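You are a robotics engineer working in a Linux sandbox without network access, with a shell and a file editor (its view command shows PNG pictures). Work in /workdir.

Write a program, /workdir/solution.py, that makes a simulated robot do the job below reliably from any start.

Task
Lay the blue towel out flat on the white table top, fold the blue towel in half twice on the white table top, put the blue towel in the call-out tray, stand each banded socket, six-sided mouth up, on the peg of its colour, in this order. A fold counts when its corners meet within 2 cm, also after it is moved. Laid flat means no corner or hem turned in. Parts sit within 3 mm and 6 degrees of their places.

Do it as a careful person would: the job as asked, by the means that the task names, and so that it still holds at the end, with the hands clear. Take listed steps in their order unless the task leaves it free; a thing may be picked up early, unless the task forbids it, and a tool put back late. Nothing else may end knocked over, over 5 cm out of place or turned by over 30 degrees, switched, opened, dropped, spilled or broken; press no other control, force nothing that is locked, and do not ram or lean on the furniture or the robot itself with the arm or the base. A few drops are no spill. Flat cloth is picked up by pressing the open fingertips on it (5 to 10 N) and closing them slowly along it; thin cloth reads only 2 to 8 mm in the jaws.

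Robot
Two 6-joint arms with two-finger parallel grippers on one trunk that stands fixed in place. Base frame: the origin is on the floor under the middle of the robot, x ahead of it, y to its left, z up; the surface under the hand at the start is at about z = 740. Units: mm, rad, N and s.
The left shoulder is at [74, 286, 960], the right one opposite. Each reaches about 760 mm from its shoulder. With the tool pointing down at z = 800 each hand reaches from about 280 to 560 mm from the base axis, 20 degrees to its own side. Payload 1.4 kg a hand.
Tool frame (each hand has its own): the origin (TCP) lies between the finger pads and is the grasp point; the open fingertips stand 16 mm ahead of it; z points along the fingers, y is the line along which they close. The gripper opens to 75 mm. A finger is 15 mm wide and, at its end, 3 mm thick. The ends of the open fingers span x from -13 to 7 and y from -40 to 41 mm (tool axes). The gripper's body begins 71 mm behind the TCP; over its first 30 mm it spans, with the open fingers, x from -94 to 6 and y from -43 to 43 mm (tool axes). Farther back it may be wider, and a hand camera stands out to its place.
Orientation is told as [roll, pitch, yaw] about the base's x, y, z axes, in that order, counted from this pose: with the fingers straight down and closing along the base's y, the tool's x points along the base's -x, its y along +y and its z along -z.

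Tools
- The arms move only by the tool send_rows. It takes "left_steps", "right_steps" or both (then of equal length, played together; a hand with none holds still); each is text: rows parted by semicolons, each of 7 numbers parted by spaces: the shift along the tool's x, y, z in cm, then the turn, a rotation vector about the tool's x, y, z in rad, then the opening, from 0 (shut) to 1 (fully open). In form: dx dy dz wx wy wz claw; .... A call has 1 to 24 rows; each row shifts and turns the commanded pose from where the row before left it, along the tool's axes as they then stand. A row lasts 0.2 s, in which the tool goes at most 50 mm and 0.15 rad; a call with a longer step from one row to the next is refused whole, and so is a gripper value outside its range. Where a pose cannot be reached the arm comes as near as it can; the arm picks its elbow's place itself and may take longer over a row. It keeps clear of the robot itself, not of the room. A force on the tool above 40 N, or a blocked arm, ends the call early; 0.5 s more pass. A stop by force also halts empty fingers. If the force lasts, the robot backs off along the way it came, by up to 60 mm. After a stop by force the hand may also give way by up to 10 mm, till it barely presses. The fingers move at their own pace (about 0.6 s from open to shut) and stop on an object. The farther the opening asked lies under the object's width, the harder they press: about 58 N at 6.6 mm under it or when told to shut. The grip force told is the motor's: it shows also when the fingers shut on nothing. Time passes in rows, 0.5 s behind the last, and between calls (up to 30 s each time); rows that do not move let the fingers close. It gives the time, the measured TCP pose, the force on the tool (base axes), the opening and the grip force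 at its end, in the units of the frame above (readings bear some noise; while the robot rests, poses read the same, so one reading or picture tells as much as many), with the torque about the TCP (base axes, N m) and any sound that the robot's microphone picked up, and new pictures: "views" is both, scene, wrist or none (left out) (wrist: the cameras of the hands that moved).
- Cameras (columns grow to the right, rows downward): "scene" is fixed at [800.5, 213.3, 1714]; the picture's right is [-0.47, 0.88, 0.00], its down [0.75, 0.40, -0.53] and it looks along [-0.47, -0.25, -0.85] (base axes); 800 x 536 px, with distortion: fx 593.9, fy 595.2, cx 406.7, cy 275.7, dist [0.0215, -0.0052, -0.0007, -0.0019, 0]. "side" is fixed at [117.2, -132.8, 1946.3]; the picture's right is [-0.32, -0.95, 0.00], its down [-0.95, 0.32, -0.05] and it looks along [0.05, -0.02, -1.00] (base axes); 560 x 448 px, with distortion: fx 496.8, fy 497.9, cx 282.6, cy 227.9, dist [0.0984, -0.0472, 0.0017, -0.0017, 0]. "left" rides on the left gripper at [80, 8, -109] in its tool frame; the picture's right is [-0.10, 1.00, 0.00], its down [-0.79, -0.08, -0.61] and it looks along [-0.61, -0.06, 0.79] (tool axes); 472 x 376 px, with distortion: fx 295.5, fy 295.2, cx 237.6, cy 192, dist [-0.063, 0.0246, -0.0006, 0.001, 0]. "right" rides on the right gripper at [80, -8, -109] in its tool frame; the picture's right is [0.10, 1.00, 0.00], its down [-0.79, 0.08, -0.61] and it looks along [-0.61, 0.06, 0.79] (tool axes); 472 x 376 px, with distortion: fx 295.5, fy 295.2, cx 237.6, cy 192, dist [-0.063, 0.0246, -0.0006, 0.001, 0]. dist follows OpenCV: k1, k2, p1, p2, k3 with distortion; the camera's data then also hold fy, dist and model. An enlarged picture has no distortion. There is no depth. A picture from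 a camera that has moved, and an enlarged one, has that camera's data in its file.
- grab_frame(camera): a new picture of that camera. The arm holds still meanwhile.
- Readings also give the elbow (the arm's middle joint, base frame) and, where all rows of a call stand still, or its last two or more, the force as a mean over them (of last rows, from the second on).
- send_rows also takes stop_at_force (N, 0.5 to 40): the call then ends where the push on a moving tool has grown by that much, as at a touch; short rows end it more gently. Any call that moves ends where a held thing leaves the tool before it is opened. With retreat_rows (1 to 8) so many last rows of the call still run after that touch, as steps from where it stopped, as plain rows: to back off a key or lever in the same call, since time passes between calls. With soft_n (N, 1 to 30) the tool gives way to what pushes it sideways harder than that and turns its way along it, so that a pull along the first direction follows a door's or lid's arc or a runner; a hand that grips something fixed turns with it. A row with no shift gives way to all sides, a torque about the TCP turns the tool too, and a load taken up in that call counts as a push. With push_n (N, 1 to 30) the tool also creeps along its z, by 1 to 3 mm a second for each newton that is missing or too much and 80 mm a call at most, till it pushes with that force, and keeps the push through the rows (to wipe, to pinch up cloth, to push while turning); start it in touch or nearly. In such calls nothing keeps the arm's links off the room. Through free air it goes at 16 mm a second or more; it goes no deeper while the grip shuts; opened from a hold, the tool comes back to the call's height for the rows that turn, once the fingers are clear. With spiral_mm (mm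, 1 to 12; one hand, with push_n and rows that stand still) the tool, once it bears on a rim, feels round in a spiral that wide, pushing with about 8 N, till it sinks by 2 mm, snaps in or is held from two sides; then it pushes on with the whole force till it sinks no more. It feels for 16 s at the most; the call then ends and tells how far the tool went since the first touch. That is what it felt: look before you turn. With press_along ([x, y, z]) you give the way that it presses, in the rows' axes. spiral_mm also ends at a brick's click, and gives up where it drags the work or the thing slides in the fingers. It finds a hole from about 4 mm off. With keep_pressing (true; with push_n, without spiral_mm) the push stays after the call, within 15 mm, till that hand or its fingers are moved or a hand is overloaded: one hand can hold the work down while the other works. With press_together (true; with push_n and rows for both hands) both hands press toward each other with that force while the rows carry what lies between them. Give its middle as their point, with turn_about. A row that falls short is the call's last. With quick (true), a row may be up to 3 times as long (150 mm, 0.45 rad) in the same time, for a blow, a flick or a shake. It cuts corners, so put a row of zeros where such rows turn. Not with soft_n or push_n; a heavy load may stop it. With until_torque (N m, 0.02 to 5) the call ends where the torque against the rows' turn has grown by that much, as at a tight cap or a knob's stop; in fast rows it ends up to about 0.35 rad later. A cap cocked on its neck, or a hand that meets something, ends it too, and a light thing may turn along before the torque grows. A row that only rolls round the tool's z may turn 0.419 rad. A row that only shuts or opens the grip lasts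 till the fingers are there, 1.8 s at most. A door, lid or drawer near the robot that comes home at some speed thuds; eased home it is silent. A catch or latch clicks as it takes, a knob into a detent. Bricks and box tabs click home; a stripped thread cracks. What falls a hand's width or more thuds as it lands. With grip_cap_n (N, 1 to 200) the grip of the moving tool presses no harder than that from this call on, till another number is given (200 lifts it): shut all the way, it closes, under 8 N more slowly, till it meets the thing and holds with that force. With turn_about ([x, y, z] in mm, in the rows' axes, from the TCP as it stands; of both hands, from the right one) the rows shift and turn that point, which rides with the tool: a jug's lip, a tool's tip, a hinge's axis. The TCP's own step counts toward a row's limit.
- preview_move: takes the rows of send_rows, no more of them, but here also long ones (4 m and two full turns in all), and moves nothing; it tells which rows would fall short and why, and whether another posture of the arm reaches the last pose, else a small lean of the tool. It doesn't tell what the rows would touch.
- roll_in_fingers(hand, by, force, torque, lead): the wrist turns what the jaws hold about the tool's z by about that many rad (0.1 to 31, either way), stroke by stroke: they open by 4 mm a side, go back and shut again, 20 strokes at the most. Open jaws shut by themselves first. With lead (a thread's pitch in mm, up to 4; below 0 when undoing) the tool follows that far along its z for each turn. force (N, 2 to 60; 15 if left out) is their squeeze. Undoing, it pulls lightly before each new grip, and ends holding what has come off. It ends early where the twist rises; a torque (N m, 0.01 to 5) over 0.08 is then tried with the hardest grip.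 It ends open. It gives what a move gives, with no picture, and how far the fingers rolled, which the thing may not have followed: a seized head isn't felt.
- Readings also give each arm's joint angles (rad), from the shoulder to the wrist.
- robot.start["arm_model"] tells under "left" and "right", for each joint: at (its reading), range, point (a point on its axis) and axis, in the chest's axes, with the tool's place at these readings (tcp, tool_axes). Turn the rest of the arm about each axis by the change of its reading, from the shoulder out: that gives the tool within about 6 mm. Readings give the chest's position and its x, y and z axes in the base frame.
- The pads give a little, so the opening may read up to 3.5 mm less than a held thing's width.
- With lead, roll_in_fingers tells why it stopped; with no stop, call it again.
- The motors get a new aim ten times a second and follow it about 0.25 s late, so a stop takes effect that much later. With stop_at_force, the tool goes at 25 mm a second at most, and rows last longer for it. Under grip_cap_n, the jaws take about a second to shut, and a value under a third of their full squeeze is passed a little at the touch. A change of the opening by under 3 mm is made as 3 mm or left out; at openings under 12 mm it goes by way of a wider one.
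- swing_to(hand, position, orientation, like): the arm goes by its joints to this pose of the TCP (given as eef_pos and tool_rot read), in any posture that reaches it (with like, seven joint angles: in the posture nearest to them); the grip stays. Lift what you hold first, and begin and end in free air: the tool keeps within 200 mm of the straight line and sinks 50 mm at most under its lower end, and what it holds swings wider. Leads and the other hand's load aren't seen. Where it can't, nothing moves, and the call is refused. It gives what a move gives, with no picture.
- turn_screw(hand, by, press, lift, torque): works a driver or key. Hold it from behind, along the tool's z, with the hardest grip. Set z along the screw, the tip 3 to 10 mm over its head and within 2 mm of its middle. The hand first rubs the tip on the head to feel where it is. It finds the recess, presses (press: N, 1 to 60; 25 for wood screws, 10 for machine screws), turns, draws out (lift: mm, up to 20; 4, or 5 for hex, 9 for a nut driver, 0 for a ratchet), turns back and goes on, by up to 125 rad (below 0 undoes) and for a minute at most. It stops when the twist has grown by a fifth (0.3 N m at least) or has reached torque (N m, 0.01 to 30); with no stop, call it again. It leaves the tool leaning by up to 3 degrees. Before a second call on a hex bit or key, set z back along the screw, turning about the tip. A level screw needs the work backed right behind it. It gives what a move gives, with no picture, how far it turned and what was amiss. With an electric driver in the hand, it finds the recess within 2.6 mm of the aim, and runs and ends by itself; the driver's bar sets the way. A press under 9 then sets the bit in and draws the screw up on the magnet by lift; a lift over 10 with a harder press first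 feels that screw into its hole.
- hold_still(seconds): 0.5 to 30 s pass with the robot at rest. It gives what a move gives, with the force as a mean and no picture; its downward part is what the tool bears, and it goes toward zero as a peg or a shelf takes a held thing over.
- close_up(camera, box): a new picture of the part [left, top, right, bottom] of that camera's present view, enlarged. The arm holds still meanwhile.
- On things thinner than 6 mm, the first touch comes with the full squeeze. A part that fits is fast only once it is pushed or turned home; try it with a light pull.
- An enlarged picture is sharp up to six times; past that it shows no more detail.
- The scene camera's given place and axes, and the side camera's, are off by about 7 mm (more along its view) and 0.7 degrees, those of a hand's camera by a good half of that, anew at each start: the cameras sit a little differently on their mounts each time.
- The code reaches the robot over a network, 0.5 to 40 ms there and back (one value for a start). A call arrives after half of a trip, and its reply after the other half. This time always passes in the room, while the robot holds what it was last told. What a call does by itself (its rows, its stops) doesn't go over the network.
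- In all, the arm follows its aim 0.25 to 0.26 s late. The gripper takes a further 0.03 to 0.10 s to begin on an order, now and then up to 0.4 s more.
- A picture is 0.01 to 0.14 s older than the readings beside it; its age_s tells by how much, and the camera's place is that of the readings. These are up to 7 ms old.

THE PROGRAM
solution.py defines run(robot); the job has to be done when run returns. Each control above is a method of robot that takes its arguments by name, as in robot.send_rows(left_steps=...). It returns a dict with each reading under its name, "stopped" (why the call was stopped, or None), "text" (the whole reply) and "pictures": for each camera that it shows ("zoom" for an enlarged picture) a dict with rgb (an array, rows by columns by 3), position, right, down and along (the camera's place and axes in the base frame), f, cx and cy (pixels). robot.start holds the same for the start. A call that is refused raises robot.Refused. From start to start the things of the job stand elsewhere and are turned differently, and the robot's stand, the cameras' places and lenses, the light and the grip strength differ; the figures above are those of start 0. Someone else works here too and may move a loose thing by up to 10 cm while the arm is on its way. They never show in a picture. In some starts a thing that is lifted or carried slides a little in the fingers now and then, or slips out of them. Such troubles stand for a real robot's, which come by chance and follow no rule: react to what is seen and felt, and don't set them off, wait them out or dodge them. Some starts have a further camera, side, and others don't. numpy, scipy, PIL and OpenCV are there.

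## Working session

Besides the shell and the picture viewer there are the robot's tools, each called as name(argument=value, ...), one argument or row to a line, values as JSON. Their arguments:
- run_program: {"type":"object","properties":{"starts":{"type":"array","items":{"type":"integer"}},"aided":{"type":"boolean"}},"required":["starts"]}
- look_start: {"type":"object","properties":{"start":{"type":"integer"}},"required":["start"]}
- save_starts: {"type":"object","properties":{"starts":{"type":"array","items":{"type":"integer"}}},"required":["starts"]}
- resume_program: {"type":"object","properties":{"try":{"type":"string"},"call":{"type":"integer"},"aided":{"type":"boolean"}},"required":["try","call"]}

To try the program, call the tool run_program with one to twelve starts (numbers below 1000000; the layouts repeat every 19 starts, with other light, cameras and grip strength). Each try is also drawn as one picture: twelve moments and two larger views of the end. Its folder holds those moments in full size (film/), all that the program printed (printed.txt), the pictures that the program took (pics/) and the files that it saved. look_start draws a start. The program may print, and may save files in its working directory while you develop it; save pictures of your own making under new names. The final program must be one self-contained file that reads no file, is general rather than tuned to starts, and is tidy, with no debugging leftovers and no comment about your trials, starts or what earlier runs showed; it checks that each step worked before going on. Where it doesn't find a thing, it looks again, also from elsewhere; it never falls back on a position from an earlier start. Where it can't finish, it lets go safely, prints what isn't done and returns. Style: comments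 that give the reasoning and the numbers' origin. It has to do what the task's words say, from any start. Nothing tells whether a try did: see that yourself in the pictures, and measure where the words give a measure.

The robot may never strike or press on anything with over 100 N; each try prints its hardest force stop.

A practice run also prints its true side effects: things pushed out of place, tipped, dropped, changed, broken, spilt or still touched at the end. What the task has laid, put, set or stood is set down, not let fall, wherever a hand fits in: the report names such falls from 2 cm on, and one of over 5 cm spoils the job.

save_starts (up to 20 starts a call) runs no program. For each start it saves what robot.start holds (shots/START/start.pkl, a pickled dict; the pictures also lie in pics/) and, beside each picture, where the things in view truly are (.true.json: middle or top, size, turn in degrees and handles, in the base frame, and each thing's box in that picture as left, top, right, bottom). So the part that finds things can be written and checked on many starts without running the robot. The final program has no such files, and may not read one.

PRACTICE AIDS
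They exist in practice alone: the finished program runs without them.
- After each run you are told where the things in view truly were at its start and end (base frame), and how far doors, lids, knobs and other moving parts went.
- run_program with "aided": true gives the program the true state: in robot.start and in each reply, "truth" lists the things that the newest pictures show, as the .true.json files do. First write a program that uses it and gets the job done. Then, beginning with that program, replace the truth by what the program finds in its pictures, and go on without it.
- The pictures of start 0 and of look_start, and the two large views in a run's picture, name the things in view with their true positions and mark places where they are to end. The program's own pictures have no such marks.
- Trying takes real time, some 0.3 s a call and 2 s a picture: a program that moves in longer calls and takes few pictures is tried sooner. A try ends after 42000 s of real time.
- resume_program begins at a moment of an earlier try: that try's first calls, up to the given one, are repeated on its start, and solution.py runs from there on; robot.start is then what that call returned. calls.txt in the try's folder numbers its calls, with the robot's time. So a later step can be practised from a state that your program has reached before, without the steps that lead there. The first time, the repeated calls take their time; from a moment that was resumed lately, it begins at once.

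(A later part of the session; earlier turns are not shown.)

```bash
cd /workdir && ls -la . src dev && wc -l src/*.py
```

```text
.:
total 112
drwxr-xr-x  9 agent agent  4096 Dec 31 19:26 .
drwxr-xr-x 22 root  root   4096 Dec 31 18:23 ..
-rwxr-xr-x  1 agent agent   325 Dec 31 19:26 build.sh
drwxr-xr-x  2 agent agent  4096 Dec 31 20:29 dev
drwxr-xr-x  2 agent agent  4096 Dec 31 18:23 pics
drwxr-xr-x 28 agent agent  4096 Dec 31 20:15 runs
drwxr-xr-x 40 agent agent  4096 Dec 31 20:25 shots
-rw-r--r--  1 agent agent 62573 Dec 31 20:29 solution.py
drwxr-xr-x  2 agent agent  4096 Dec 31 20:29 src
drwxr-xr-x  3 agent agent  4096 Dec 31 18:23 start0
drwxr-xr-x  2 agent agent  4096 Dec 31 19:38 tmp

dev:
total 192
drwxr-xr-x 2 agent agent  4096 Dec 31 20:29 .
drwxr-xr-x 9 agent agent  4096 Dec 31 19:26 ..
-rw-r--r-- 1 agent agent  1090 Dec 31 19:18 cal1.py
-rw-r--r-- 1 agent agent  4985 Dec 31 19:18 cal2.py
-rw-r--r-- 1 agent agent  3553 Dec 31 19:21 cal3.py
-rw-r--r-- 1 agent agent  3899 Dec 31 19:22 cal4.py
-rw-r--r-- 1 agent agent 58065 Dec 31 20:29 core.py
-rw-r--r-- 1 agent agent  3599 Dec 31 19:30 debug.py
-rw-r--r-- 1 agent agent  1864 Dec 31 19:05 kin.py
-rw-r--r-- 1 agent agent  3713 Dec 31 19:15 lib0.py
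-rwxr-xr-x 1 agent agent   779 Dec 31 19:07 m.py
-rw-r--r-- 1 agent agent   880 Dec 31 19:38 off.py
-rw-r--r-- 1 agent agent  1635 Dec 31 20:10 p10.py
-rw-r--r-- 1 agent agent   909 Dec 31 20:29 p11.py
-rw-r--r-- 1 agent agent   715 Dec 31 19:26 p6.py
-rw-r--r-- 1 agent agent  2310 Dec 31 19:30 p7.py
-rw-r--r-- 1 agent agent  3122 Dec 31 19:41 p8.py
-rw-r--r-- 1 agent agent  1235 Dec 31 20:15 p9.py
-rw-r--r-- 1 agent agent  3998 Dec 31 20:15 pc.py
-rw-r--r-- 1 agent agent  2854 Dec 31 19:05 probe1.py
-rw-r--r-- 1 agent agent  1381 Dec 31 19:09 probe2.py
-rw-r--r-- 1 agent agent  1190 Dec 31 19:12 probe3.py
-rw-r--r-- 1 agent agent  1357 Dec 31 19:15 probe4.py
-rw-r--r-- 1 agent agent   517 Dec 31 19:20 probe5.py
-rw-r--r-- 1 agent agent   819 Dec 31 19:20 t1.py
-rw-r--r-- 1 agent agent   437 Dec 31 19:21 t2.py
-rw-r--r-- 1 agent agent   621 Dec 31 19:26 t3.py
-rw-r--r-- 1 agent agent  1539 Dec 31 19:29 t4.py
-rw-r--r-- 1 agent agent   822 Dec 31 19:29 t5.py
-rw-r--r-- 1 agent agent   607 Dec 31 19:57 t6.py
-rw-r--r-- 1 agent agent   851 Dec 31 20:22 t7.py
-rw-r--r-- 1 agent agent  1423 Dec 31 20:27 t8.py
-rw-r--r-- 1 agent agent   806 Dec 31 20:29 t9.py

src:
total 80
drwxr-xr-x 2 agent agent  4096 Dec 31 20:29 .
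drwxr-xr-x 9 agent agent  4096 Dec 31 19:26 ..
-rw-r--r-- 1 agent agent  5886 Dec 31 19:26 10_geometry.py
-rw-r--r-- 1 agent agent  3605 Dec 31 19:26 20_view.py
-rw-r--r-- 1 agent agent 11220 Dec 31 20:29 30_rig.py
-rw-r--r-- 1 agent agent 14423 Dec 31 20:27 40_rail.py
-rw-r--r-- 1 agent agent  3941 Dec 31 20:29 45_table.py
-rw-r--r-- 1 agent agent  5092 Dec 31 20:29 50_outline.py
-rw-r--r-- 1 agent agent 12706 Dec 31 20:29 60_towel.py
-rw-r--r-- 1 agent agent  1192 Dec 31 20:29 80_job.py
  144 src/10_geometry.py
   80 src/20_view.py
  225 src/30_rig.py
  271 src/40_rail.py
   69 src/45_table.py
   90 src/50_outline.py
  236 src/60_towel.py
   27 src/80_job.py
 1142 total
```

```bash
cd /workdir && cat src/10_geometry.py src/20_view.py
```

```text
import cv2
import numpy as np
from scipy import ndimage
from scipy.optimize import least_squares, linear_sum_assignment
from scipy.spatial.transform import Rotation

HANDS = ('left', 'right')
UP = np.array([0.0, 0.0, 1.0])
TABLE_Z = 740.0  # given in the task


# ----------------------------------------------------------------------------------------------
# Geometry and the arms' kinematics
# ----------------------------------------------------------------------------------------------

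def rot(v):
    """Rotation matrix of a rotation vector."""
    return cv2.Rodrigues(np.asarray(v, float))[0]


def rotvec(R):
    return Rotation.from_matrix(R).as_rotvec()


def unit(v):
    v = np.asarray(v, float)
    return v / max(np.linalg.norm(v), 1e-9)


def dist(a, b):
    """Distance on the table, heights left aside."""
    return np.hypot(*np.moveaxis(np.asarray(a, float)[..., :2] - np.asarray(b, float)[..., :2], -1, 0))


def at_height(p, z):
    p = np.asarray(p, float)
    return np.concatenate([p[..., :2], np.broadcast_to(np.asarray(z, float)[..., None], p.shape[:-1] + (1,))], -1)


def heading(v):
    return np.arctan2(v[1], v[0])


def toward(angle):
    return np.array([np.cos(angle), np.sin(angle), 0.0])


def wrap(angle):
    return (angle + np.pi) % (2 * np.pi) - np.pi


FINGERS_DOWN = np.diag([-1.0, 1.0, -1.0])


def aim(yaw, lean=0.0):
    """Tool axes with the fingers leaning from straight down toward `yaw`; the jaws close level."""
    return rot([0, 0, yaw]) @ rot([0, -lean, 0]) @ FINGERS_DOWN


# Link lengths and joint ranges as robot.start["arm_model"] gives them. The joints are taken as
# base turn, shoulder, elbow, wrist pitch, wrist yaw and roll.
SHOULDER = {'left': np.array([60.0, 300.0, 960.0]), 'right': np.array([60.0, -300.0, 960.0])}
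SHOULDER_OUT, UPPER_ARM, FOREARM, FOREARM_BEND, WRIST = 20.0, 264.0, 252.24, 0.2402, 74.0
WRIST_TO_TCP = np.array([43.6, 0.0, 166.5])
JOINT_LOW = np.array([-2.58, -1.535, FOREARM_BEND, -1.535, -1.535, -2.059])
JOINT_HIGH = np.array([2.58, 2.059, 3.054, 1.535, 1.535, 2.059])


def chain(hand, q):
    """Places of shoulder, elbow, wrist pitch, wrist yaw and TCP, and the tool's axes."""
    R = rot([0, 0, q[0]])
    points = [SHOULDER[hand] + R[:, 0] * SHOULDER_OUT]
    for length, pitch in ((UPPER_ARM, q[1]), (FOREARM, q[1] + q[2] - FOREARM_BEND), (WRIST, q[1] + q[2] + q[3])):
        points.append(points[-1] + length * (np.sin(pitch) * R[:, 0] + np.cos(pitch) * UP))
    R = R @ rot([0, q[1] + q[2] + q[3], 0]) @ rot([-q[4], 0, 0]) @ rot([0, 0, q[5]])
    return np.array(points + [points[-1] + R @ WRIST_TO_TCP]), R


def joints_for(hand, p, R):
    """Closed-form inverse of chain(), elbow up. Out of reach, the elbow comes out past its stop."""
    w = p - R @ WRIST_TO_TCP - SHOULDER[hand]
    turn = heading(w)
    out, side, z = toward(turn), toward(turn + np.pi / 2), R[:, 2]
    pitch = np.arctan2(z @ out, z[2]) % (2 * np.pi)
    r, h = w @ out - SHOULDER_OUT - WRIST * np.sin(pitch), w[2] - WRIST * np.cos(pitch)
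    c = (r * r + h * h - UPPER_ARM ** 2 - FOREARM ** 2) / (2 * UPPER_ARM * FOREARM)
    bend = np.arccos(max(c, -1.0)) if c <= 1 else 1 - c
    shoulder = np.arctan2(r, h) - np.arctan2(FOREARM * np.sin(bend), UPPER_ARM + FOREARM * np.cos(bend))
    x0 = out * np.cos(pitch) - UP * np.sin(pitch)
    return np.array([turn, shoulder, bend + FOREARM_BEND, pitch - shoulder - bend - FOREARM_BEND,
                     np.arcsin(np.clip(z @ side, -1, 1)), np.arctan2(R[:, 0] @ np.cross(z, x0), R[:, 0] @ x0)])


class Arm:
    """Converts between what the motors read and where the hand truly is.

    The task says that the two differ by millimetres and 2 to 6 degrees. That is modelled by a zero
    error of each joint, sag of the three pitch joints in step with the hand's lever about them,
    a shift of the whole arm and an error of the camera's mount. `error` holds these 18 numbers.
    """
    SPREAD = np.r_[0.02, 0.02, 0.02, 0.05, 0.05, 0.05,  # joint zeros, rad
                   0.02, 0.02, 0.02,                    # sag, rad per metre of lever
                   2.0, 2.0, 2.0,                       # shift, mm
                   3.0, 3.0, 4.0, 0.006, 0.006, 0.006]  # mount: "a good half" of 7 mm and 0.7 degrees
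    USUAL = np.r_[np.zeros(6), 0.02, 0.02, 0.02, np.zeros(9)]

    def __init__(self, hand, start):
        self.hand = hand
        self.error = self.USUAL.copy()
        p, R = self.read(start)
        view = View(start['pictures'][hand])
        self.mount = R.T @ (view.p - p), R.T @ view.R

    def read(self, reply):
        return (np.array(reply[self.hand + '_eef_pos'], float),
                Rotation.from_euler('xyz', reply[self.hand + '_tool_rot']).as_matrix() @ FINGERS_DOWN)

    def joint_error(self, q, error):
        points, _ = chain(self.hand, q)
        levers = (points[4] - points[:3]) @ toward(q[0]) / 1000
        return error[:6] + np.r_[0, error[6:9] * levers, 0, 0]

    def true_pose(self, q, error=None):
        error = self.error if error is None else error
        points, R = chain(self.hand, q + self.joint_error(q, error))
        return points[4] + error[9:12], R

    def motor_joints(self, p, R):
        q = joints_for(self.hand, p - self.error[9:12], R)
        return q - self.joint_error(q - self.error[:6], self.error)

    def room(self, p, R):
        """How far (rad) the nearest joint stays from its stop; below zero the pose is out of reach."""
        q = self.motor_joints(p, R)
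        return min((q - JOINT_LOW).min(), (JOINT_HIGH - q).min())

    def camera_in_tool(self, error=None):
        error = self.error if error is None else error
        return self.mount[0] + error[12:15], rot(error[15:18]) @ self.mount[1]

    def camera_pose(self, q, error=None):
        p, R = self.true_pose(q, error)
        place, axes = self.camera_in_tool(error)
        return p + R @ place, R @ axes


# ----------------------------------------------------------------------------------------------
# Pictures
# ----------------------------------------------------------------------------------------------

class View:
    """A picture with its lens and its camera's pose (the reported one, unless another is given)."""

    def __init__(self, picture, p=None, R=None):
        self.picture = picture
        self.rgb = picture['rgb']
        self.size = np.array(self.rgb.shape[1::-1])
        self.focal = np.array([picture['f'], picture.get('fy', picture['f'])])
        self.centre = np.array([picture['cx'], picture['cy']])
        self.lens = np.asarray(picture.get('dist', np.zeros(5)), float)
        if R is None:
            p = np.array(picture['position'], float)
            R = Rotation.from_matrix(np.stack([picture[k] for k in ('right', 'down', 'along')], 1)).as_matrix()
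        self.p, self.R = p, R

    def moved(self, step, about):
        """The same picture as if taken from a pose shifted by step[:3] and turned by step[3:]."""
        Q = rot(step[3:])
        return View(self.picture, about + Q @ (self.p - about) + step[:3], Q @ self.R)

    def pixels(self, points):
        d = (np.asarray(points, float) - self.p) @ self.R
        z = np.maximum(d[..., 2], 1.0)
        x, y = d[..., 0] / z, d[..., 1] / z
        if self.lens.any():
            k1, k2, p1, p2, _ = self.lens
            r2 = np.minimum(x * x + y * y, 1.5)  # the polynomial folds back far outside the picture
            k = 1 + k1 * r2 + k2 * r2 * r2
            x, y = x * k + 2 * p1 * x * y + p2 * (r2 + 2 * x * x), y * k + p1 * (r2 + 2 * y * y) + 2 * p2 * x * y
        return np.stack([x, y], -1) * self.focal + self.centre

    def shows(self, points, border=0):
        uv = self.pixels(points)
        return ((uv >= border) & (uv <= self.size - 1 - border)).all(-1)

    def rays(self, pixels):
        xy = (np.asarray(pixels, float) - self.centre) / self.focal
        if self.lens.any():
            xy = cv2.undistortPoints(xy.reshape(-1, 1, 2), np.eye(3), self.lens).reshape(xy.shape)
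        return np.concatenate([xy, np.ones_like(xy[..., :1])], -1) @ self.R.T

    def on_level(self, pixels, z):
        """Where the pixels' rays meet the level plane at height z."""
        d = self.rays(pixels)
        return self.p + d * ((z - self.p[2]) / np.minimum(d[..., 2], -1e-3))[..., None]

    def sample(self, points, image=None):
        """The image's values (colours, unless another image is given) at points; NaN outside."""
        uv = self.pixels(points).astype(np.float32)
        shape = uv.shape[:-1]
        uv = uv.reshape(shape[0], -1, 2)
        image = np.asarray(self.rgb if image is None else image, np.float32)
        out = cv2.remap(image, uv[..., 0], uv[..., 1], cv2.INTER_LINEAR, borderValue=(np.nan,) * 4)
        return out.reshape(shape + image.shape[2:])


class Plan:
    """A square grid on a level plane, for pictures resampled as seen from straight above."""

    def __init__(self, centre, half, cell):
        self.cell = cell
        self.count = int(2 * half / cell) + 1
        self.origin = np.asarray(centre, float) - [half, half, 0]

    def points(self):
        steps = np.arange(self.count) * self.cell
        x, y = np.meshgrid(steps, steps)
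        return self.origin + np.stack([x, y, np.zeros_like(x)], -1)

    def place(self, cells):
        return at_height(np.asarray(cells, float) * self.cell + self.origin[:2], self.origin[2])

    def cells(self, points):
        return (np.asarray(points, float)[..., :2] - self.origin[:2]) / self.cell
```

```bash
cd /workdir && cat src/30_rig.py
```

```text
# ----------------------------------------------------------------------------------------------
# Moving and looking, in the true frame
# ----------------------------------------------------------------------------------------------

class GiveUp(Exception):
    """The job cannot be carried on; the text says why."""


FULL_OPENING = 75.0
FINGER_END = np.array([-3.0, 0.0, 16.0])  # middle of the fingers' ends in the tool frame (task)
ROWS_PER_CALL = 24
ROW_TURN = 0.12  # rad a row, under the 0.15 allowed
CHEST = np.array([[-130.0, -430.0, 780.0], [150.0, 430.0, 850.0]])  # the block that bears the arms, from pictures
# Corners of the gripper's body (task), of the wrist behind it and of the camera's case, in the tool frame.
HAND_HULL = np.array([(x, y, z) for xs, half, zs in (((-94, 20), 45, (-71, -101)), ((-85, 0), 40, (-140, -200)),
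                                                      ((66, 97), 24, (-95, -125))) for x in xs for y in (-half, half) for z in zs], float)


def chest_gap(points):
    return np.linalg.norm(np.maximum(np.maximum(CHEST[0] - points, points - CHEST[1]), 0), axis=-1)


def yaw_of(R):
    return heading(np.cross(R[:, 1], UP))


def hull(tip, R):
    return tip + (HAND_HULL - FINGER_END) @ R.T


class Rig:
    """The robot with calibrated poses. A hand's pose is (place of the fingers' end, tool axes)."""

    def __init__(self, robot):
        self.robot = robot
        self.reply = robot.start
        self.arms = {hand: Arm(hand, robot.start) for hand in HANDS}
        self.fixed = {name: View(picture) for name, picture in robot.start['pictures'].items() if name not in HANDS}
        self.lenses = {name: View(picture) for name, picture in robot.start['pictures'].items()}
        self.jaws = {hand: FULL_OPENING for hand in HANDS}
        self.ground = lambda points: TABLE_Z  # height of what stands under the points, once that is known

    def call(self, control, **arguments):
        reply = getattr(self.robot, control)(**arguments)
        if 'left_eef_pos' in reply:
            self.reply = reply
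        return reply

    def joints(self, hand):
        return joints_for(hand, *self.arms[hand].read(self.reply))

    def pose(self, hand):
        p, R = self.arms[hand].true_pose(self.joints(hand))
        return p + R @ FINGER_END, R

    def tip(self, hand):
        return self.pose(hand)[0]

    def axes(self, hand):
        return self.pose(hand)[1]

    def opening(self, hand):
        return self.reply[hand + '_opening']

    def joints_at(self, hand, tip, R):
        return self.arms[hand].motor_joints(tip - R @ FINGER_END, R)

    def room(self, hand, tip, R):
        """How freely the hand takes the pose: rad to a joint's stop, with 100 mm to chest or table counted as 1."""
        points = hull(tip, R)
        gap = min(chest_gap(np.vstack([points, tip])).min() - 5, (points[:, 2] - self.ground(points)).min())
        return min(self.arms[hand].room(tip - R @ FINGER_END, R), gap / 100)

    def body(self, hand, tip, R):
        """Points all along the arm and round the hand."""
        points, _ = chain(hand, self.joints_at(hand, tip, R))
        return np.vstack([np.linspace(a, b, 5) for a, b in zip(points, points[1:])] + [hull(tip, R)])

    def arms_apart(self, poses):
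        left, right = (self.body(hand, *poses[hand]) for hand in HANDS)
        return np.linalg.norm(left[:, None] - right, axis=-1).min() > 85

    def leg(self, hand, begin, end, count):
        """Motor joints along a straight line, or along an even joint move if the line leaves the reach."""
        (p0, R0), (p1, R1) = begin, end
        parts = np.arange(1, count + 1) / count
        turn = rotvec(R0.T @ R1)
        line = np.array([self.joints_at(hand, p0 + s * (p1 - p0), R0 @ rot(s * turn)) for s in parts])
        first = self.joints_at(hand, p0, R0)
        jumps = np.abs(np.diff(np.vstack([first, line]), axis=0)).max()
        if (line > JOINT_LOW).all() and (line < JOINT_HIGH).all() and jumps < 0.5:
            return line
        return first + parts[:, None] * (np.clip(line[-1], JOINT_LOW + 0.02, JOINT_HIGH - 0.02) - first)

    def move(self, paths, speed=200.0, rest=0, **options):
        """Leads the hands through their poses together, at `speed` mm a second at most.

        Each move starts from the measured pose, so what the soft joints fell short of before is
        made good. Returns the last reply; its "stopped" tells if the move ended early.
        """
        paths = {hand: [self.pose(hand)] + list(path) for hand, path in paths.items()}
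        poses = {hand: [self.arms[hand].read(self.reply)] for hand in paths}
        for k in range(1, max(map(len, paths.values()))):
            ends = {hand: (path[min(k - 1, len(path) - 1)], path[min(k, len(path) - 1)]) for hand, path in paths.items()}
            count, over = 1, max(max(np.linalg.norm(b[0] - a[0]) / (0.2 * speed),
                                     np.linalg.norm(rotvec(a[1].T @ b[1])) / ROW_TURN) for a, b in ends.values())
            while True:
                count = max(1, int(np.ceil(count * over)))
                legs = {hand: [(points[4], R) for points, R in (chain(hand, q) for q in self.leg(hand, *ends[hand], count))]
                        for hand in paths}
                over = max(max(np.linalg.norm(b[0] - a[0]) / 49, np.linalg.norm(rotvec(a[1].T @ b[1])) / 0.147)
                           for hand in paths for a, b in zip(poses[hand][-1:] + legs[hand], legs[hand]))
                if over <= 1:
                    break
            for hand in paths:
                poses[hand] += legs[hand]
        rows = {hand: [np.r_[a[1].T @ (b[0] - a[0]) / 10, rotvec(a[1].T @ b[1]), self.jaws[hand] / FULL_OPENING]
                       for a, b in zip(chain_, chain_[1:] + chain_[-1:] * rest)] for hand, chain_ in poses.items()}
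        return self.send(rows, **options)

    def send(self, rows, **options):
        count = len(next(iter(rows.values())))
        for first in range(0, count, ROWS_PER_CALL):
            steps = {hand + '_steps': ';'.join(' '.join('%.5f' % v for v in row) for row in part[first:first + ROWS_PER_CALL])
                     for hand, part in rows.items()}
            reply = self.call('send_rows', **steps, **options)
            if reply['stopped']:
                break
        return reply

    def go(self, hand, tip, R=None, **options):
        return self.move({hand: [(np.asarray(tip, float), self.axes(hand) if R is None else R)]}, **options)

    def shift(self, hands, by, **options):
        hands = [hands] if isinstance(hands, str) else hands
        return self.move({hand: [(self.tip(hand) + by, self.axes(hand))] for hand in hands}, **options)

    def set_jaws(self, hands, openings, **options):
        """One row for each opening (mm) while the hands stand still."""
        hands = [hands] if isinstance(hands, str) else hands
        self.jaws.update({hand: openings[-1] for hand in hands})
        return self.send({hand: [np.r_[np.zeros(6), o / FULL_OPENING] for o in openings] for hand in hands}, **options)

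    def camera_pose(self, name):
        if name in HANDS:
            return self.arms[name].camera_pose(self.joints(name))
        return self.fixed[name].p, self.fixed[name].R

    def look(self, name):
        picture = self.call('grab_frame', camera=name)['pictures'][name]
        return View(picture, *self.camera_pose(name))

    def outlook(self, name):
        """The camera's present pose and lens, without taking a picture."""
        return View(self.lenses[name].picture, *self.camera_pose(name))

    def look_at(self, name, points):
        """An enlarged picture that just holds the points, as far as the camera covers them."""
        whole = self.outlook(name)
        uv = np.clip(whole.pixels(points).reshape(-1, 2), 0, whole.size)
        share = np.clip((np.ptp(uv, axis=0) / whole.size).max(), 1 / 6, 1)  # sharp up to six times (task)
        half = share * whole.size / 2
        middle = np.clip((uv.min(0) + uv.max(0)) / 2, half, whole.size - half)
        box = [int(v) for v in np.r_[middle - half, middle + half]]
        picture = self.call('close_up', camera=name, box=box)['pictures']['zoom']
        return View(picture, *self.camera_pose(name))

    def parked(self, hand):
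        """Swung out to its own side, a hand hides nothing of the table from the fixed cameras."""
        yaw = 1.6 if hand == 'left' else -1.6
        return at_height(SHOULDER[hand] + 260 * toward(yaw), 950), aim(yaw)

    def park(self, hands=HANDS):
        """Parks the hands together, and one by one if they stop each other."""
        for group in [hands] + [[hand] for hand in hands] * 2:
            away = [hand for hand in group if np.linalg.norm(self.tip(hand) - self.parked(hand)[0]) > 30]
            if away:
                self.jaws.update({hand: FULL_OPENING for hand in away})
                self.move({hand: self.way_to(hand, *self.parked(hand)) for hand in away}, speed=240)

    def way_to(self, hand, tip, R, over=TABLE_Z + 130):
        """Poses that rise, travel and sink. The default height clears even the crumpled towel.

        The travel keeps on an arc round the shoulder, as a straight line could cut the chest.
        """
        now, R0 = self.pose(hand)
        way = []
        if now[2] < over - 15:
            way.append(self.within_reach(hand, at_height(now, over), R0))
        a, b = now - SHOULDER[hand], tip - SHOULDER[hand]
        if abs(wrap(heading(b) - heading(a))) > 0.9:
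            q = (self.joints_at(hand, *(way[-1] if way else (now, R0)))
                 + self.joints_at(hand, *self.within_reach(hand, at_height(tip, max(over, tip[2])), R))) / 2
            p, middle = self.arms[hand].true_pose(q)
            way.append((p + middle @ FINGER_END, middle))
        if tip[2] < over - 15:
            way.append(self.within_reach(hand, at_height(tip, over), R))
        return way + [(tip, R)]

    def within_reach(self, hand, tip, R):
        """The pose itself, or the same place with the fingers leaning outward as little as needed."""
        axis = np.cross(unit(at_height(tip - SHOULDER[hand], 0)), UP)
        for lean in np.arange(0, 1.5, 0.05):
            if self.room(hand, tip, rot(axis * lean) @ R) > 0.08:
                return tip, rot(axis * lean) @ R
        return tip, R

    def carry_poses(self, hand, points, yaw):
        """Poses through the points with one yaw, as near to the wanted one as the arm allows."""
        best = (-np.inf, None)
        for turn in sorted(np.arange(-3.0, 3.1, 0.2), key=abs):
            poses = [self.within_reach(hand, point, aim(yaw + turn)) for point in points]
            best = max(best, (min(self.room(hand, *pose) for pose in poses), poses), key=lambda choice: choice[0])
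            if best[0] > 0.05:
                break
        return best[1]

    def least_lean(self, hand, tip, yaw, rise=40.0):
        """The least lean with which level jaws reach the point and the air over it, or None."""
        for lean in list(np.arange(0, 0.85, 0.05)) + [-0.1, -0.2, -0.3]:
            if all(self.room(hand, tip + UP * up, aim(yaw, lean)) > 0.06 for up in (0, rise)):
                return lean
        return None
```

```bash
cd /workdir && cat src/40_rail.py src/45_table.py
```

```text
# ----------------------------------------------------------------------------------------------
# The tray's peg rail, and calibration on it
# ----------------------------------------------------------------------------------------------

# The rail's frame: origin on the middle disc, x toward the tray's bay, y toward the red end.
# Its measures (mm) and colours were taken from close-ups of the tray.
COLOURS = ('red', 'blue', 'green', 'yellow', 'purple', 'orange', 'white', 'black', 'pink')
DISC_RGB = np.array([(220, 70, 60), (80, 130, 220), (70, 190, 110), (240, 225, 110), (160, 110, 215),
                     (235, 140, 80), (240, 240, 240), (60, 60, 62), (235, 130, 205)], float)
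RAIL_GREY = 115.0
RAIL_Z = TABLE_Z + 14.0
PEG_PITCH, PEG_RADIUS, PEG_HEIGHT, DISC_RADIUS = 35.1, 4.5, 14.0, 14.45
STRIP_NEAR, STRIP_FAR = -20.7, -37.0  # the white strip with the numbers
PEGS = np.array([[0.0, (4 - k) * PEG_PITCH, 0.0] for k in range(9)])
TRAY_X, TRAY_Y = (-44.0, 226.0), 165.0
BAY_CENTRE = np.array([125.0, 0.0, TABLE_Z + 4 - RAIL_Z])


class Rail:
    def __init__(self, x, y, yaw):
        self.origin, self.yaw = np.array([x, y, RAIL_Z]), yaw
        self.R = rot([0, 0, yaw])

    def place(self, local):
        return self.origin + np.asarray(local, float) @ self.R.T

    def local(self, points):
        return (np.asarray(points, float) - self.origin) @ self.R

    def tray_gap(self, points):
        """Distance of points from the tray, on the table."""
        x, y, _ = np.moveaxis(self.local(points), -1, 0)
        return np.hypot(np.maximum(np.maximum(TRAY_X[0] - x, x - TRAY_X[1]), 0), np.maximum(np.abs(y) - TRAY_Y, 0))

    def covers(self, points):
        """Which points lie on the rail, whose blue and purple discs could pass for cloth."""
        x, y, _ = np.moveaxis(self.local(points), -1, 0)
        return (np.abs(x) < 28) & (np.abs(y) < TRAY_Y - 25)

    def seen_from(self, view):
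        """The view with its pose told in the rail's frame."""
        return View(view.picture, self.local(view.p), self.R.T @ view.R)


def chroma(rgb):
    r, g, b = np.moveaxis(rgb, -1, 0)
    return np.stack([r - g, b - g, (r + g + b) / 6], -1).astype(np.float32)


def search_rail(view, around, reach, yaws):
    """Matches a drawing of the rail against the view from above. Returns its score and the rail."""
    cell = 3.0
    plan = Plan(at_height(around, RAIL_Z), reach + 168, cell)
    seen = chroma(np.nan_to_num(view.sample(plan.points()), nan=RAIL_GREY))
    grid = Plan([0, 0, 0], 168, cell).points()
    best = (-1.0, None)
    for yaw in yaws:
        local = grid @ rot([0, 0, yaw])
        drawn = np.full(local.shape, RAIL_GREY)
        drawn[local[..., 0] < STRIP_NEAR] = 215
        for peg, colour in zip(PEGS, DISC_RGB):
            drawn[dist(local, peg) < DISC_RADIUS] = colour
            drawn[dist(local, peg) < PEG_RADIUS] = 50
        inside = (local[..., 0] > STRIP_FAR) & (local[..., 0] < 20) & (np.abs(local[..., 1]) < 158)
        drawn = chroma(drawn)
        drawn = (drawn - drawn[inside].mean(0)) * inside[..., None]
        score = cv2.matchTemplate(seen, drawn, cv2.TM_CCORR) / (drawn ** 2).sum()
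        _, top, _, where = cv2.minMaxLoc(score)
        if top > best[0]:
            best = top, Rail(*plan.place(np.array(where) + 168 / cell)[:2], yaw)
    return best


def rail_outline():
    """Points on the discs' rims and the strip's edge, their normals and the colour step across them."""
    ring = np.array([toward(a) for a in np.linspace(0, 2 * np.pi, 28, endpoint=False)])
    along = np.arange(-150, 151, 6.0)
    points = [peg + DISC_RADIUS * ring for peg in PEGS] + [np.c_[0 * along + STRIP_NEAR, along, 0 * along]]
    normals = [ring] * 9 + [np.tile([-1.0, 0, 0], (len(along), 1))]
    steps = [np.tile(unit(RAIL_GREY - c), (len(ring), 1)) for c in DISC_RGB] + [np.tile(unit([1, 1, 1]), (len(along), 1))]
    return np.vstack(points), np.vstack(normals), np.vstack(steps)


def peak_of(curves, steps):
    """Place (between samples) and height of each curve's highest point."""
    rows = np.arange(len(curves))
    i = np.clip(curves.argmax(1), 1, len(steps) - 2)
    a, b, c = curves[rows, i - 1], curves[rows, i], curves[rows, i + 1]
    return steps[i] + (steps[1] - steps[0]) * np.clip(0.5 * (a - c) / np.minimum(a - 2 * b + c, -1e-6), -1, 1), b


def fit_rail(view, reaches=(6, 4, 2.5, 1.5), spread=(30, 30, 30, 0.1, 0.1, 0.1)):
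    """Refines a view's pose in the rail's frame on the rail's edges.

    Returns the view, its pose's covariance and the number of edge points that fit.
    """
    points, normals, steps = rail_outline()
    zero, spread, total = np.zeros(3), np.array(spread, float), np.zeros(6)
    for reach in reaches:
        across = np.arange(-reach - 1, reach + 1.01, 0.25)
        profile = (view.sample(points[:, None] + normals[:, None] * across[:, None]) * steps[:, None]).sum(-1)
        slope = np.nan_to_num(ndimage.gaussian_filter1d(profile, 2.5, order=1, axis=1))[:, 4:-4]
        offset, strength = peak_of(slope, across[4:-4])
        ok = (strength > 2.0) & (np.abs(offset) < reach - 0.3)
        found = points[ok] + normals[ok] * offset[ok, None]
        pixels = view.pixels(found)
        tangent = view.pixels(found + 0.5 * np.cross(UP, normals[ok])) - pixels
        normal = tangent[:, ::-1] * [1, -1] / np.maximum(np.linalg.norm(tangent, axis=1, keepdims=True), 1e-9)
        grain = max(0.4, 0.3 * view.focal[0] / np.linalg.norm(view.p))  # 0.4 px, or 0.3 mm if that is more

        def misfit(step):
            off = ((view.moved(step, zero).pixels(points[ok]) - pixels) * normal).sum(1) / grain
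            return np.r_[off, (total + step) / spread]

        fit = least_squares(misfit, np.zeros(6), loss='soft_l1' if reach > 3 else 'cauchy', x_scale=spread)
        view, total = view.moved(fit.x, zero), total + fit.x
    return view, np.linalg.inv(fit.jac.T @ fit.jac + np.diag(spread ** -2)), int((np.abs(fit.fun[:-6]) < 1.5).sum())


FINGER_APEX = np.array([[6.0, -39.3, 16.0], [6.0, 39.3, 16.0]])  # the open fingers' corner nearest the camera


def find_finger_apexes(views, expected):
    """The fingers ride with the camera, so their outline is the edge that all of its pictures share."""
    # Outline of the finger on the picture's left, in px from its apex; the other is its mirror image.
    outline = np.array([(-17.7, 20), (-2.5, 1), (-1, 0), (1.5, 0), (3.3, 1), (4.6, 4), (7.2, 20)])
    apexes = []
    for (u, v), mirror in zip(np.round(expected).astype(int), (1, -1)):
        kernel = np.zeros((2, 45 * 8, 45 * 8), np.float32)
        for a, b in zip(outline, outline[1:]):
            outward = unit((b - a)[::-1] * [1, -1]) * [mirror, 1]
            for point in np.linspace(a, b, 8 * int(np.linalg.norm(b - a)), endpoint=False) * [mirror, 1]:
                column, row = np.round(8 * (point + 22.5)).astype(int)
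                kernel[:, row, column] += outward * (3 if point[1] < 4 else 1)
        kernel = kernel.reshape(2, 45, 8, 45, 8).sum((2, 4))
        patches = np.log(20.0 + np.array([view.rgb[v - 34:v + 35, u - 34:u + 35].mean(-1) for view in views]))
        slopes = [np.median(ndimage.gaussian_filter(patches, (0, 0.8, 0.8), order), 0) for order in ((0, 0, 1), (0, 1, 0))]
        score = sum(cv2.matchTemplate(s.astype(np.float32), k, cv2.TM_CCORR) for s, k in zip(slopes, kernel))
        row, column = np.unravel_index(score.argmax(), score.shape)
        steps = np.arange(-12.0, 13)  # the rail alone gives the mount to some 3 mm, or 7 px
        apexes.append([u + peak_of(score[None, row], steps)[0][0], v + peak_of(score.T[None, column], steps)[0][0]])
    return np.array(apexes)


class Calibration:
    """Brings both arms and the fixed cameras into one frame by pictures of the rail."""
    FIXED_SPREAD = np.r_[7.0, 7.0, 10.0, 0.01, 0.01, 0.01]  # in the camera's axes: 7 mm, 0.7 degrees (task)
    # What the arm's model leaves unexplained in one picture: play in the joints, noise of the readings.
    SLACK = np.diag(np.r_[0.7, 0.7, 0.7, 0.004, 0.004, 0.004] ** 2)

    def __init__(self, rig):
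        self.rig = rig
        self.rail = None
        self.reported = dict(rig.fixed)
        self.sightings = []
        self.apexes = {}

    def run(self):
        self.rig.park()
        self.rail = self.locate_rail()
        for name in self.rig.fixed:
            corners = self.rail.place([(x, y, 0) for x in (-70, 50) for y in (-190, 190)])
            self.add(name, self.rig.look_at(name, corners))
        for hand in HANDS:
            self.calibrate(hand)

    def locate_rail(self):
        """Searches the fixed cameras' pictures, then those of the hands from a few places."""
        def views():
            for name in self.rig.fixed:
                yield self.rig.look(name)
            for hand, yaw in (('left', 0.2), ('left', -0.5), ('right', 0.5), ('right', -0.2)):
                self.rig.move({hand: self.rig.way_to(hand, at_height(SHOULDER[hand] + 260 * toward(yaw), 990), aim(yaw, 0.2))})
                yield self.rig.look(hand)
                self.rig.park()

        for view in views():
            score, rail = search_rail(view, [450, 0, 0], 700, np.radians(np.arange(-180, 180, 5)))
            if score > 0.3:
                _, rail = search_rail(view, rail.origin, 30, rail.yaw + np.radians(np.arange(-4, 5)))
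                if fit_rail(rail.seen_from(view))[2] > 100:
                    return rail
        raise GiveUp('the tray with its pegs was not found')

    def add(self, name, view):
        """Notes where the view shows the rail, if it shows enough of it."""
        # In a flat view, the wrist's error of up to 8 degrees stretches the rail, so tilts are tried too.
        across = unit(np.cross(self.rail.origin - view.p, UP))
        tilts = np.arange(-0.15, 0.16, 0.025) if name in HANDS else [0.0]
        tried = [view.moved(np.r_[0, 0, 0, across * tilt], view.p) for tilt in tilts]
        yaws = self.rail.yaw + np.radians(np.arange(-12, 13, 3))
        (score, rail), tilted = max(((search_rail(t, self.rail.origin, 54, yaws), t) for t in tried), key=lambda found: found[0][0])
        fitted, covariance, count = fit_rail(rail.seen_from(tilted), spread=(30, 30, 30, 0.15, 0.15, 0.15))
        if score < 0.2 or count < 150:
            return False
        joints = self.rig.joints(name) if name in HANDS else None
        self.sightings.append((name, joints, fitted, np.linalg.inv(np.linalg.cholesky(4 * covariance + self.SLACK))))
        return True

    def postures(self, hand):
        """Poses that see the rail and differ in each wrist joint and in the arm's stretch."""
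        bearing = heading(self.rail.origin - SHOULDER[hand])
        for yaw, lean, tilt, far in ((0.0, 0.1, 0.0, 0), (0.7, 0.0, 0.0, 60), (0.5, 0.55, 0.3, 0), (0.0, 0.75, 0.0, 0),
                                     (-0.5, 0.45, -0.3, 40), (-0.8, -0.1, 0.0, 0), (0.0, -0.25, 0.0, 90),
                                     (0.3, 0.3, -0.25, 100), (-0.3, 0.6, 0.25, 80)):
            choices = []
            for more in np.arange(0, 0.75, 0.15):
                for turn in (1.0, 0.6, 0.3):
                    R = aim(bearing + yaw * turn, lean + more) @ rot([tilt, 0, 0])
                    sight = R @ unit([-0.4, 0, 0.94])  # through the part of the picture that is clear of the fingers
                    for span in np.arange(250.0, 520, 30):
                        camera = self.rail.origin - sight * (span + far)
                        tip = camera + R @ (FINGER_END - self.rig.arms[hand].mount[0])
                        if min(tip[2], camera[2] - 40) > TABLE_Z + 135 and min(camera[0], tip[0] - 40) > 190 \
                                and self.rig.room(hand, tip, R) > 0.15:
                            choices.append((span + 300 * more - 200 * turn, tip, R))
                            break
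            if choices:
                yield min(choices, key=lambda choice: choice[0])[1:]

    def calibrate(self, hand):
        rig, views, good = self.rig, [], 0
        for pose in self.postures(hand):
            rig.move({hand: rig.way_to(hand, *pose)}, speed=240, rest=1)
            views.append(rig.look(hand))
            if self.add(hand, views[-1]):
                good += 1
                self.solve()
            if good == 7:
                break
        if good < 3:
            raise GiveUp('the %s hand could not be calibrated on the peg rail' % hand)
        lens = View(views[0].picture, *rig.arms[hand].camera_in_tool())
        self.apexes[hand] = find_finger_apexes(views, lens.pixels(FINGER_APEX))
        self.solve()
        rig.park([hand])

    def fixed_pose(self, name, error):
        view = self.reported[name]
        return view.p + view.R @ error[:3], view.R @ rot(error[3:])

    def solve(self):
        arms, names = self.rig.arms, list(self.reported)
        usual = np.r_[self.rail.origin[:2], self.rail.yaw, Arm.USUAL, Arm.USUAL, np.zeros(6 * len(names))]
        spread = np.r_[100, 100, 0.3, Arm.SPREAD, Arm.SPREAD, np.tile(self.FIXED_SPREAD, len(names))]

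        def unpack(x):
            parts = np.split(usual + x * spread, np.cumsum([3, 18, 18] + [6] * len(names))[:-1])
            return Rail(*parts[0]), dict(zip(HANDS + tuple(names), parts[1:]))

        def misfit(x):
            rail, errors = unpack(x)
            out = [x]
            for name, joints, fitted, weight in self.sightings:
                p, R = arms[name].camera_pose(joints, errors[name]) if name in HANDS else self.fixed_pose(name, errors[name])
                Q = rail.R.T @ R @ fitted.R.T
                off = weight @ np.r_[rail.local(p) - Q @ fitted.p, cv2.Rodrigues(Q)[0].ravel()]
                out.append(off / (1 + (off @ off) / 25) ** 0.25)  # a false sighting must not rule the fit
            for hand, apexes in self.apexes.items():
                lens = View(self.rig.lenses[hand].picture, *arms[hand].camera_in_tool(errors[hand]))
                off = (lens.pixels(FINGER_APEX) - apexes) / 0.8
                out.append((off / (1 + (off * off).sum(1, keepdims=True) / 9) ** 0.25).ravel())
            return np.concatenate(out)

        self.rail, errors = unpack(least_squares(misfit, np.zeros(len(usual)), max_nfev=15).x)
        for hand in HANDS:
            arms[hand].error = errors[hand]
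        for name in names:
            self.rig.fixed[name] = View(self.reported[name].picture, *self.fixed_pose(name, errors[name]))


# ----------------------------------------------------------------------------------------------
# The room on the table
# ----------------------------------------------------------------------------------------------

class TableEdge:
    """The table's front edge: the one long line before the tray that all views put in the same place."""

    def __init__(self, rail, views):
        """`views` have their poses in the rail's frame."""
        across, along = np.arange(-380.0, -65), np.arange(-420.0, 200, 8)
        best = (-1.0, 0.0, 0.0)
        for slant in np.arange(-0.2, 0.201, 0.01):  # the tray may stand some 10 degrees askew
            points = at_height(np.stack(np.broadcast_arrays(across + slant * along[:, None], along[:, None]), -1), TABLE_Z - RAIL_Z)
            votes = 0
            for view in views:
                light = np.log(20 + view.sample(points).mean(-1))
                slope = np.abs(ndimage.gaussian_filter1d(light, 1.5, order=1, axis=1))
                line = np.nan_to_num(np.minimum(slope, 0.015)).mean(0)
                votes = votes + ndimage.maximum_filter1d(line - ndimage.median_filter(line, 31), 5)
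            best = max(best, (votes.max(), across[votes.argmax()], slant))
        self.point = rail.place([best[1], 0, 0])
        self.inward = rail.R @ unit([1, -best[2], 0])

    def depth(self, points):
        return (np.asarray(points, float) - self.point) @ self.inward


class Lane:
    """Where the towel is laid out: from its near left corner, `out` runs away from the robot and
    `side` to the right. The left hand holds the left end, the right hand the right end."""

    def __init__(self, rail, edge, sockets):
        x, y, yaw = (a.reshape(-1, 1) for a in np.meshgrid(np.arange(195.0, 400, 10), np.arange(-450.0, 450, 10),
                                                           np.arange(-0.6, 0.61, 0.05)))
        origin = np.c_[x, y, 0 * x + CLOTH_Z]
        out, side = np.c_[np.cos(yaw), np.sin(yaw), 0 * x], np.c_[np.sin(yaw), -np.cos(yaw), 0 * x]
        near_left, far_left = origin, origin + TOWEL_SHORT * out
        near_right, far_right = near_left + TOWEL_DIAGONAL * side, far_left + TOWEL_DIAGONAL * side
        corners = np.array([near_left, far_left, near_right, far_right])
        beside = np.abs(rail.local(corners)[..., 1]).min(0) - TRAY_Y
        one_side = np.ptp(np.sign(rail.local(corners)[..., 1]), axis=0) == 0
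        # 45 mm before the chest leaves room for the gripper's body over the near hem.
        fits = one_side & (beside > 35) & (edge.depth(corners).min(0) > 30) & (corners[..., 0].min(0) >= CHEST[1, 0] + 45)
        # The near corners are pinched, which takes 100 mm more of the reach than letting go does.
        strain = np.max([dist(near_left, SHOULDER['left']) + 100, dist(far_left, SHOULDER['left']),
                         dist(near_right, SHOULDER['right']) + 60, dist(far_right, SHOULDER['right'])], 0)
        cost = np.maximum(strain, 560) + 0.1 * strain + 60 * np.abs(yaw[:, 0]) + 1e4 * ~fits
        for socket in sockets:  # one that stands in the way has to be moved first
            cost = cost + 15 * (self.gap_of(socket - origin, out, side) < SOCKET_BERTH)
        best = cost.argmin()
        if not fits[best]:
            raise GiveUp('there is no room on the table to lay the towel out')
        self.origin, self.out, self.side = origin[best], out[best], side[best]

    @staticmethod
    def gap_of(offset, out, side):
        u, v = (offset * out).sum(-1), (offset * side).sum(-1)
        return np.hypot(u - np.clip(u, 0, TOWEL_SHORT), v - np.clip(v, 0, TOWEL_DIAGONAL))

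    def gap(self, points):
        return self.gap_of(points - self.origin, self.out, self.side)

    def place(self, out, side, height=0.0):
        return self.origin + out * self.out + side * self.side + height * UP


SOCKET_BERTH = 65.0  # between a socket's middle and the cloth, as the hanging towel swings and flares
```

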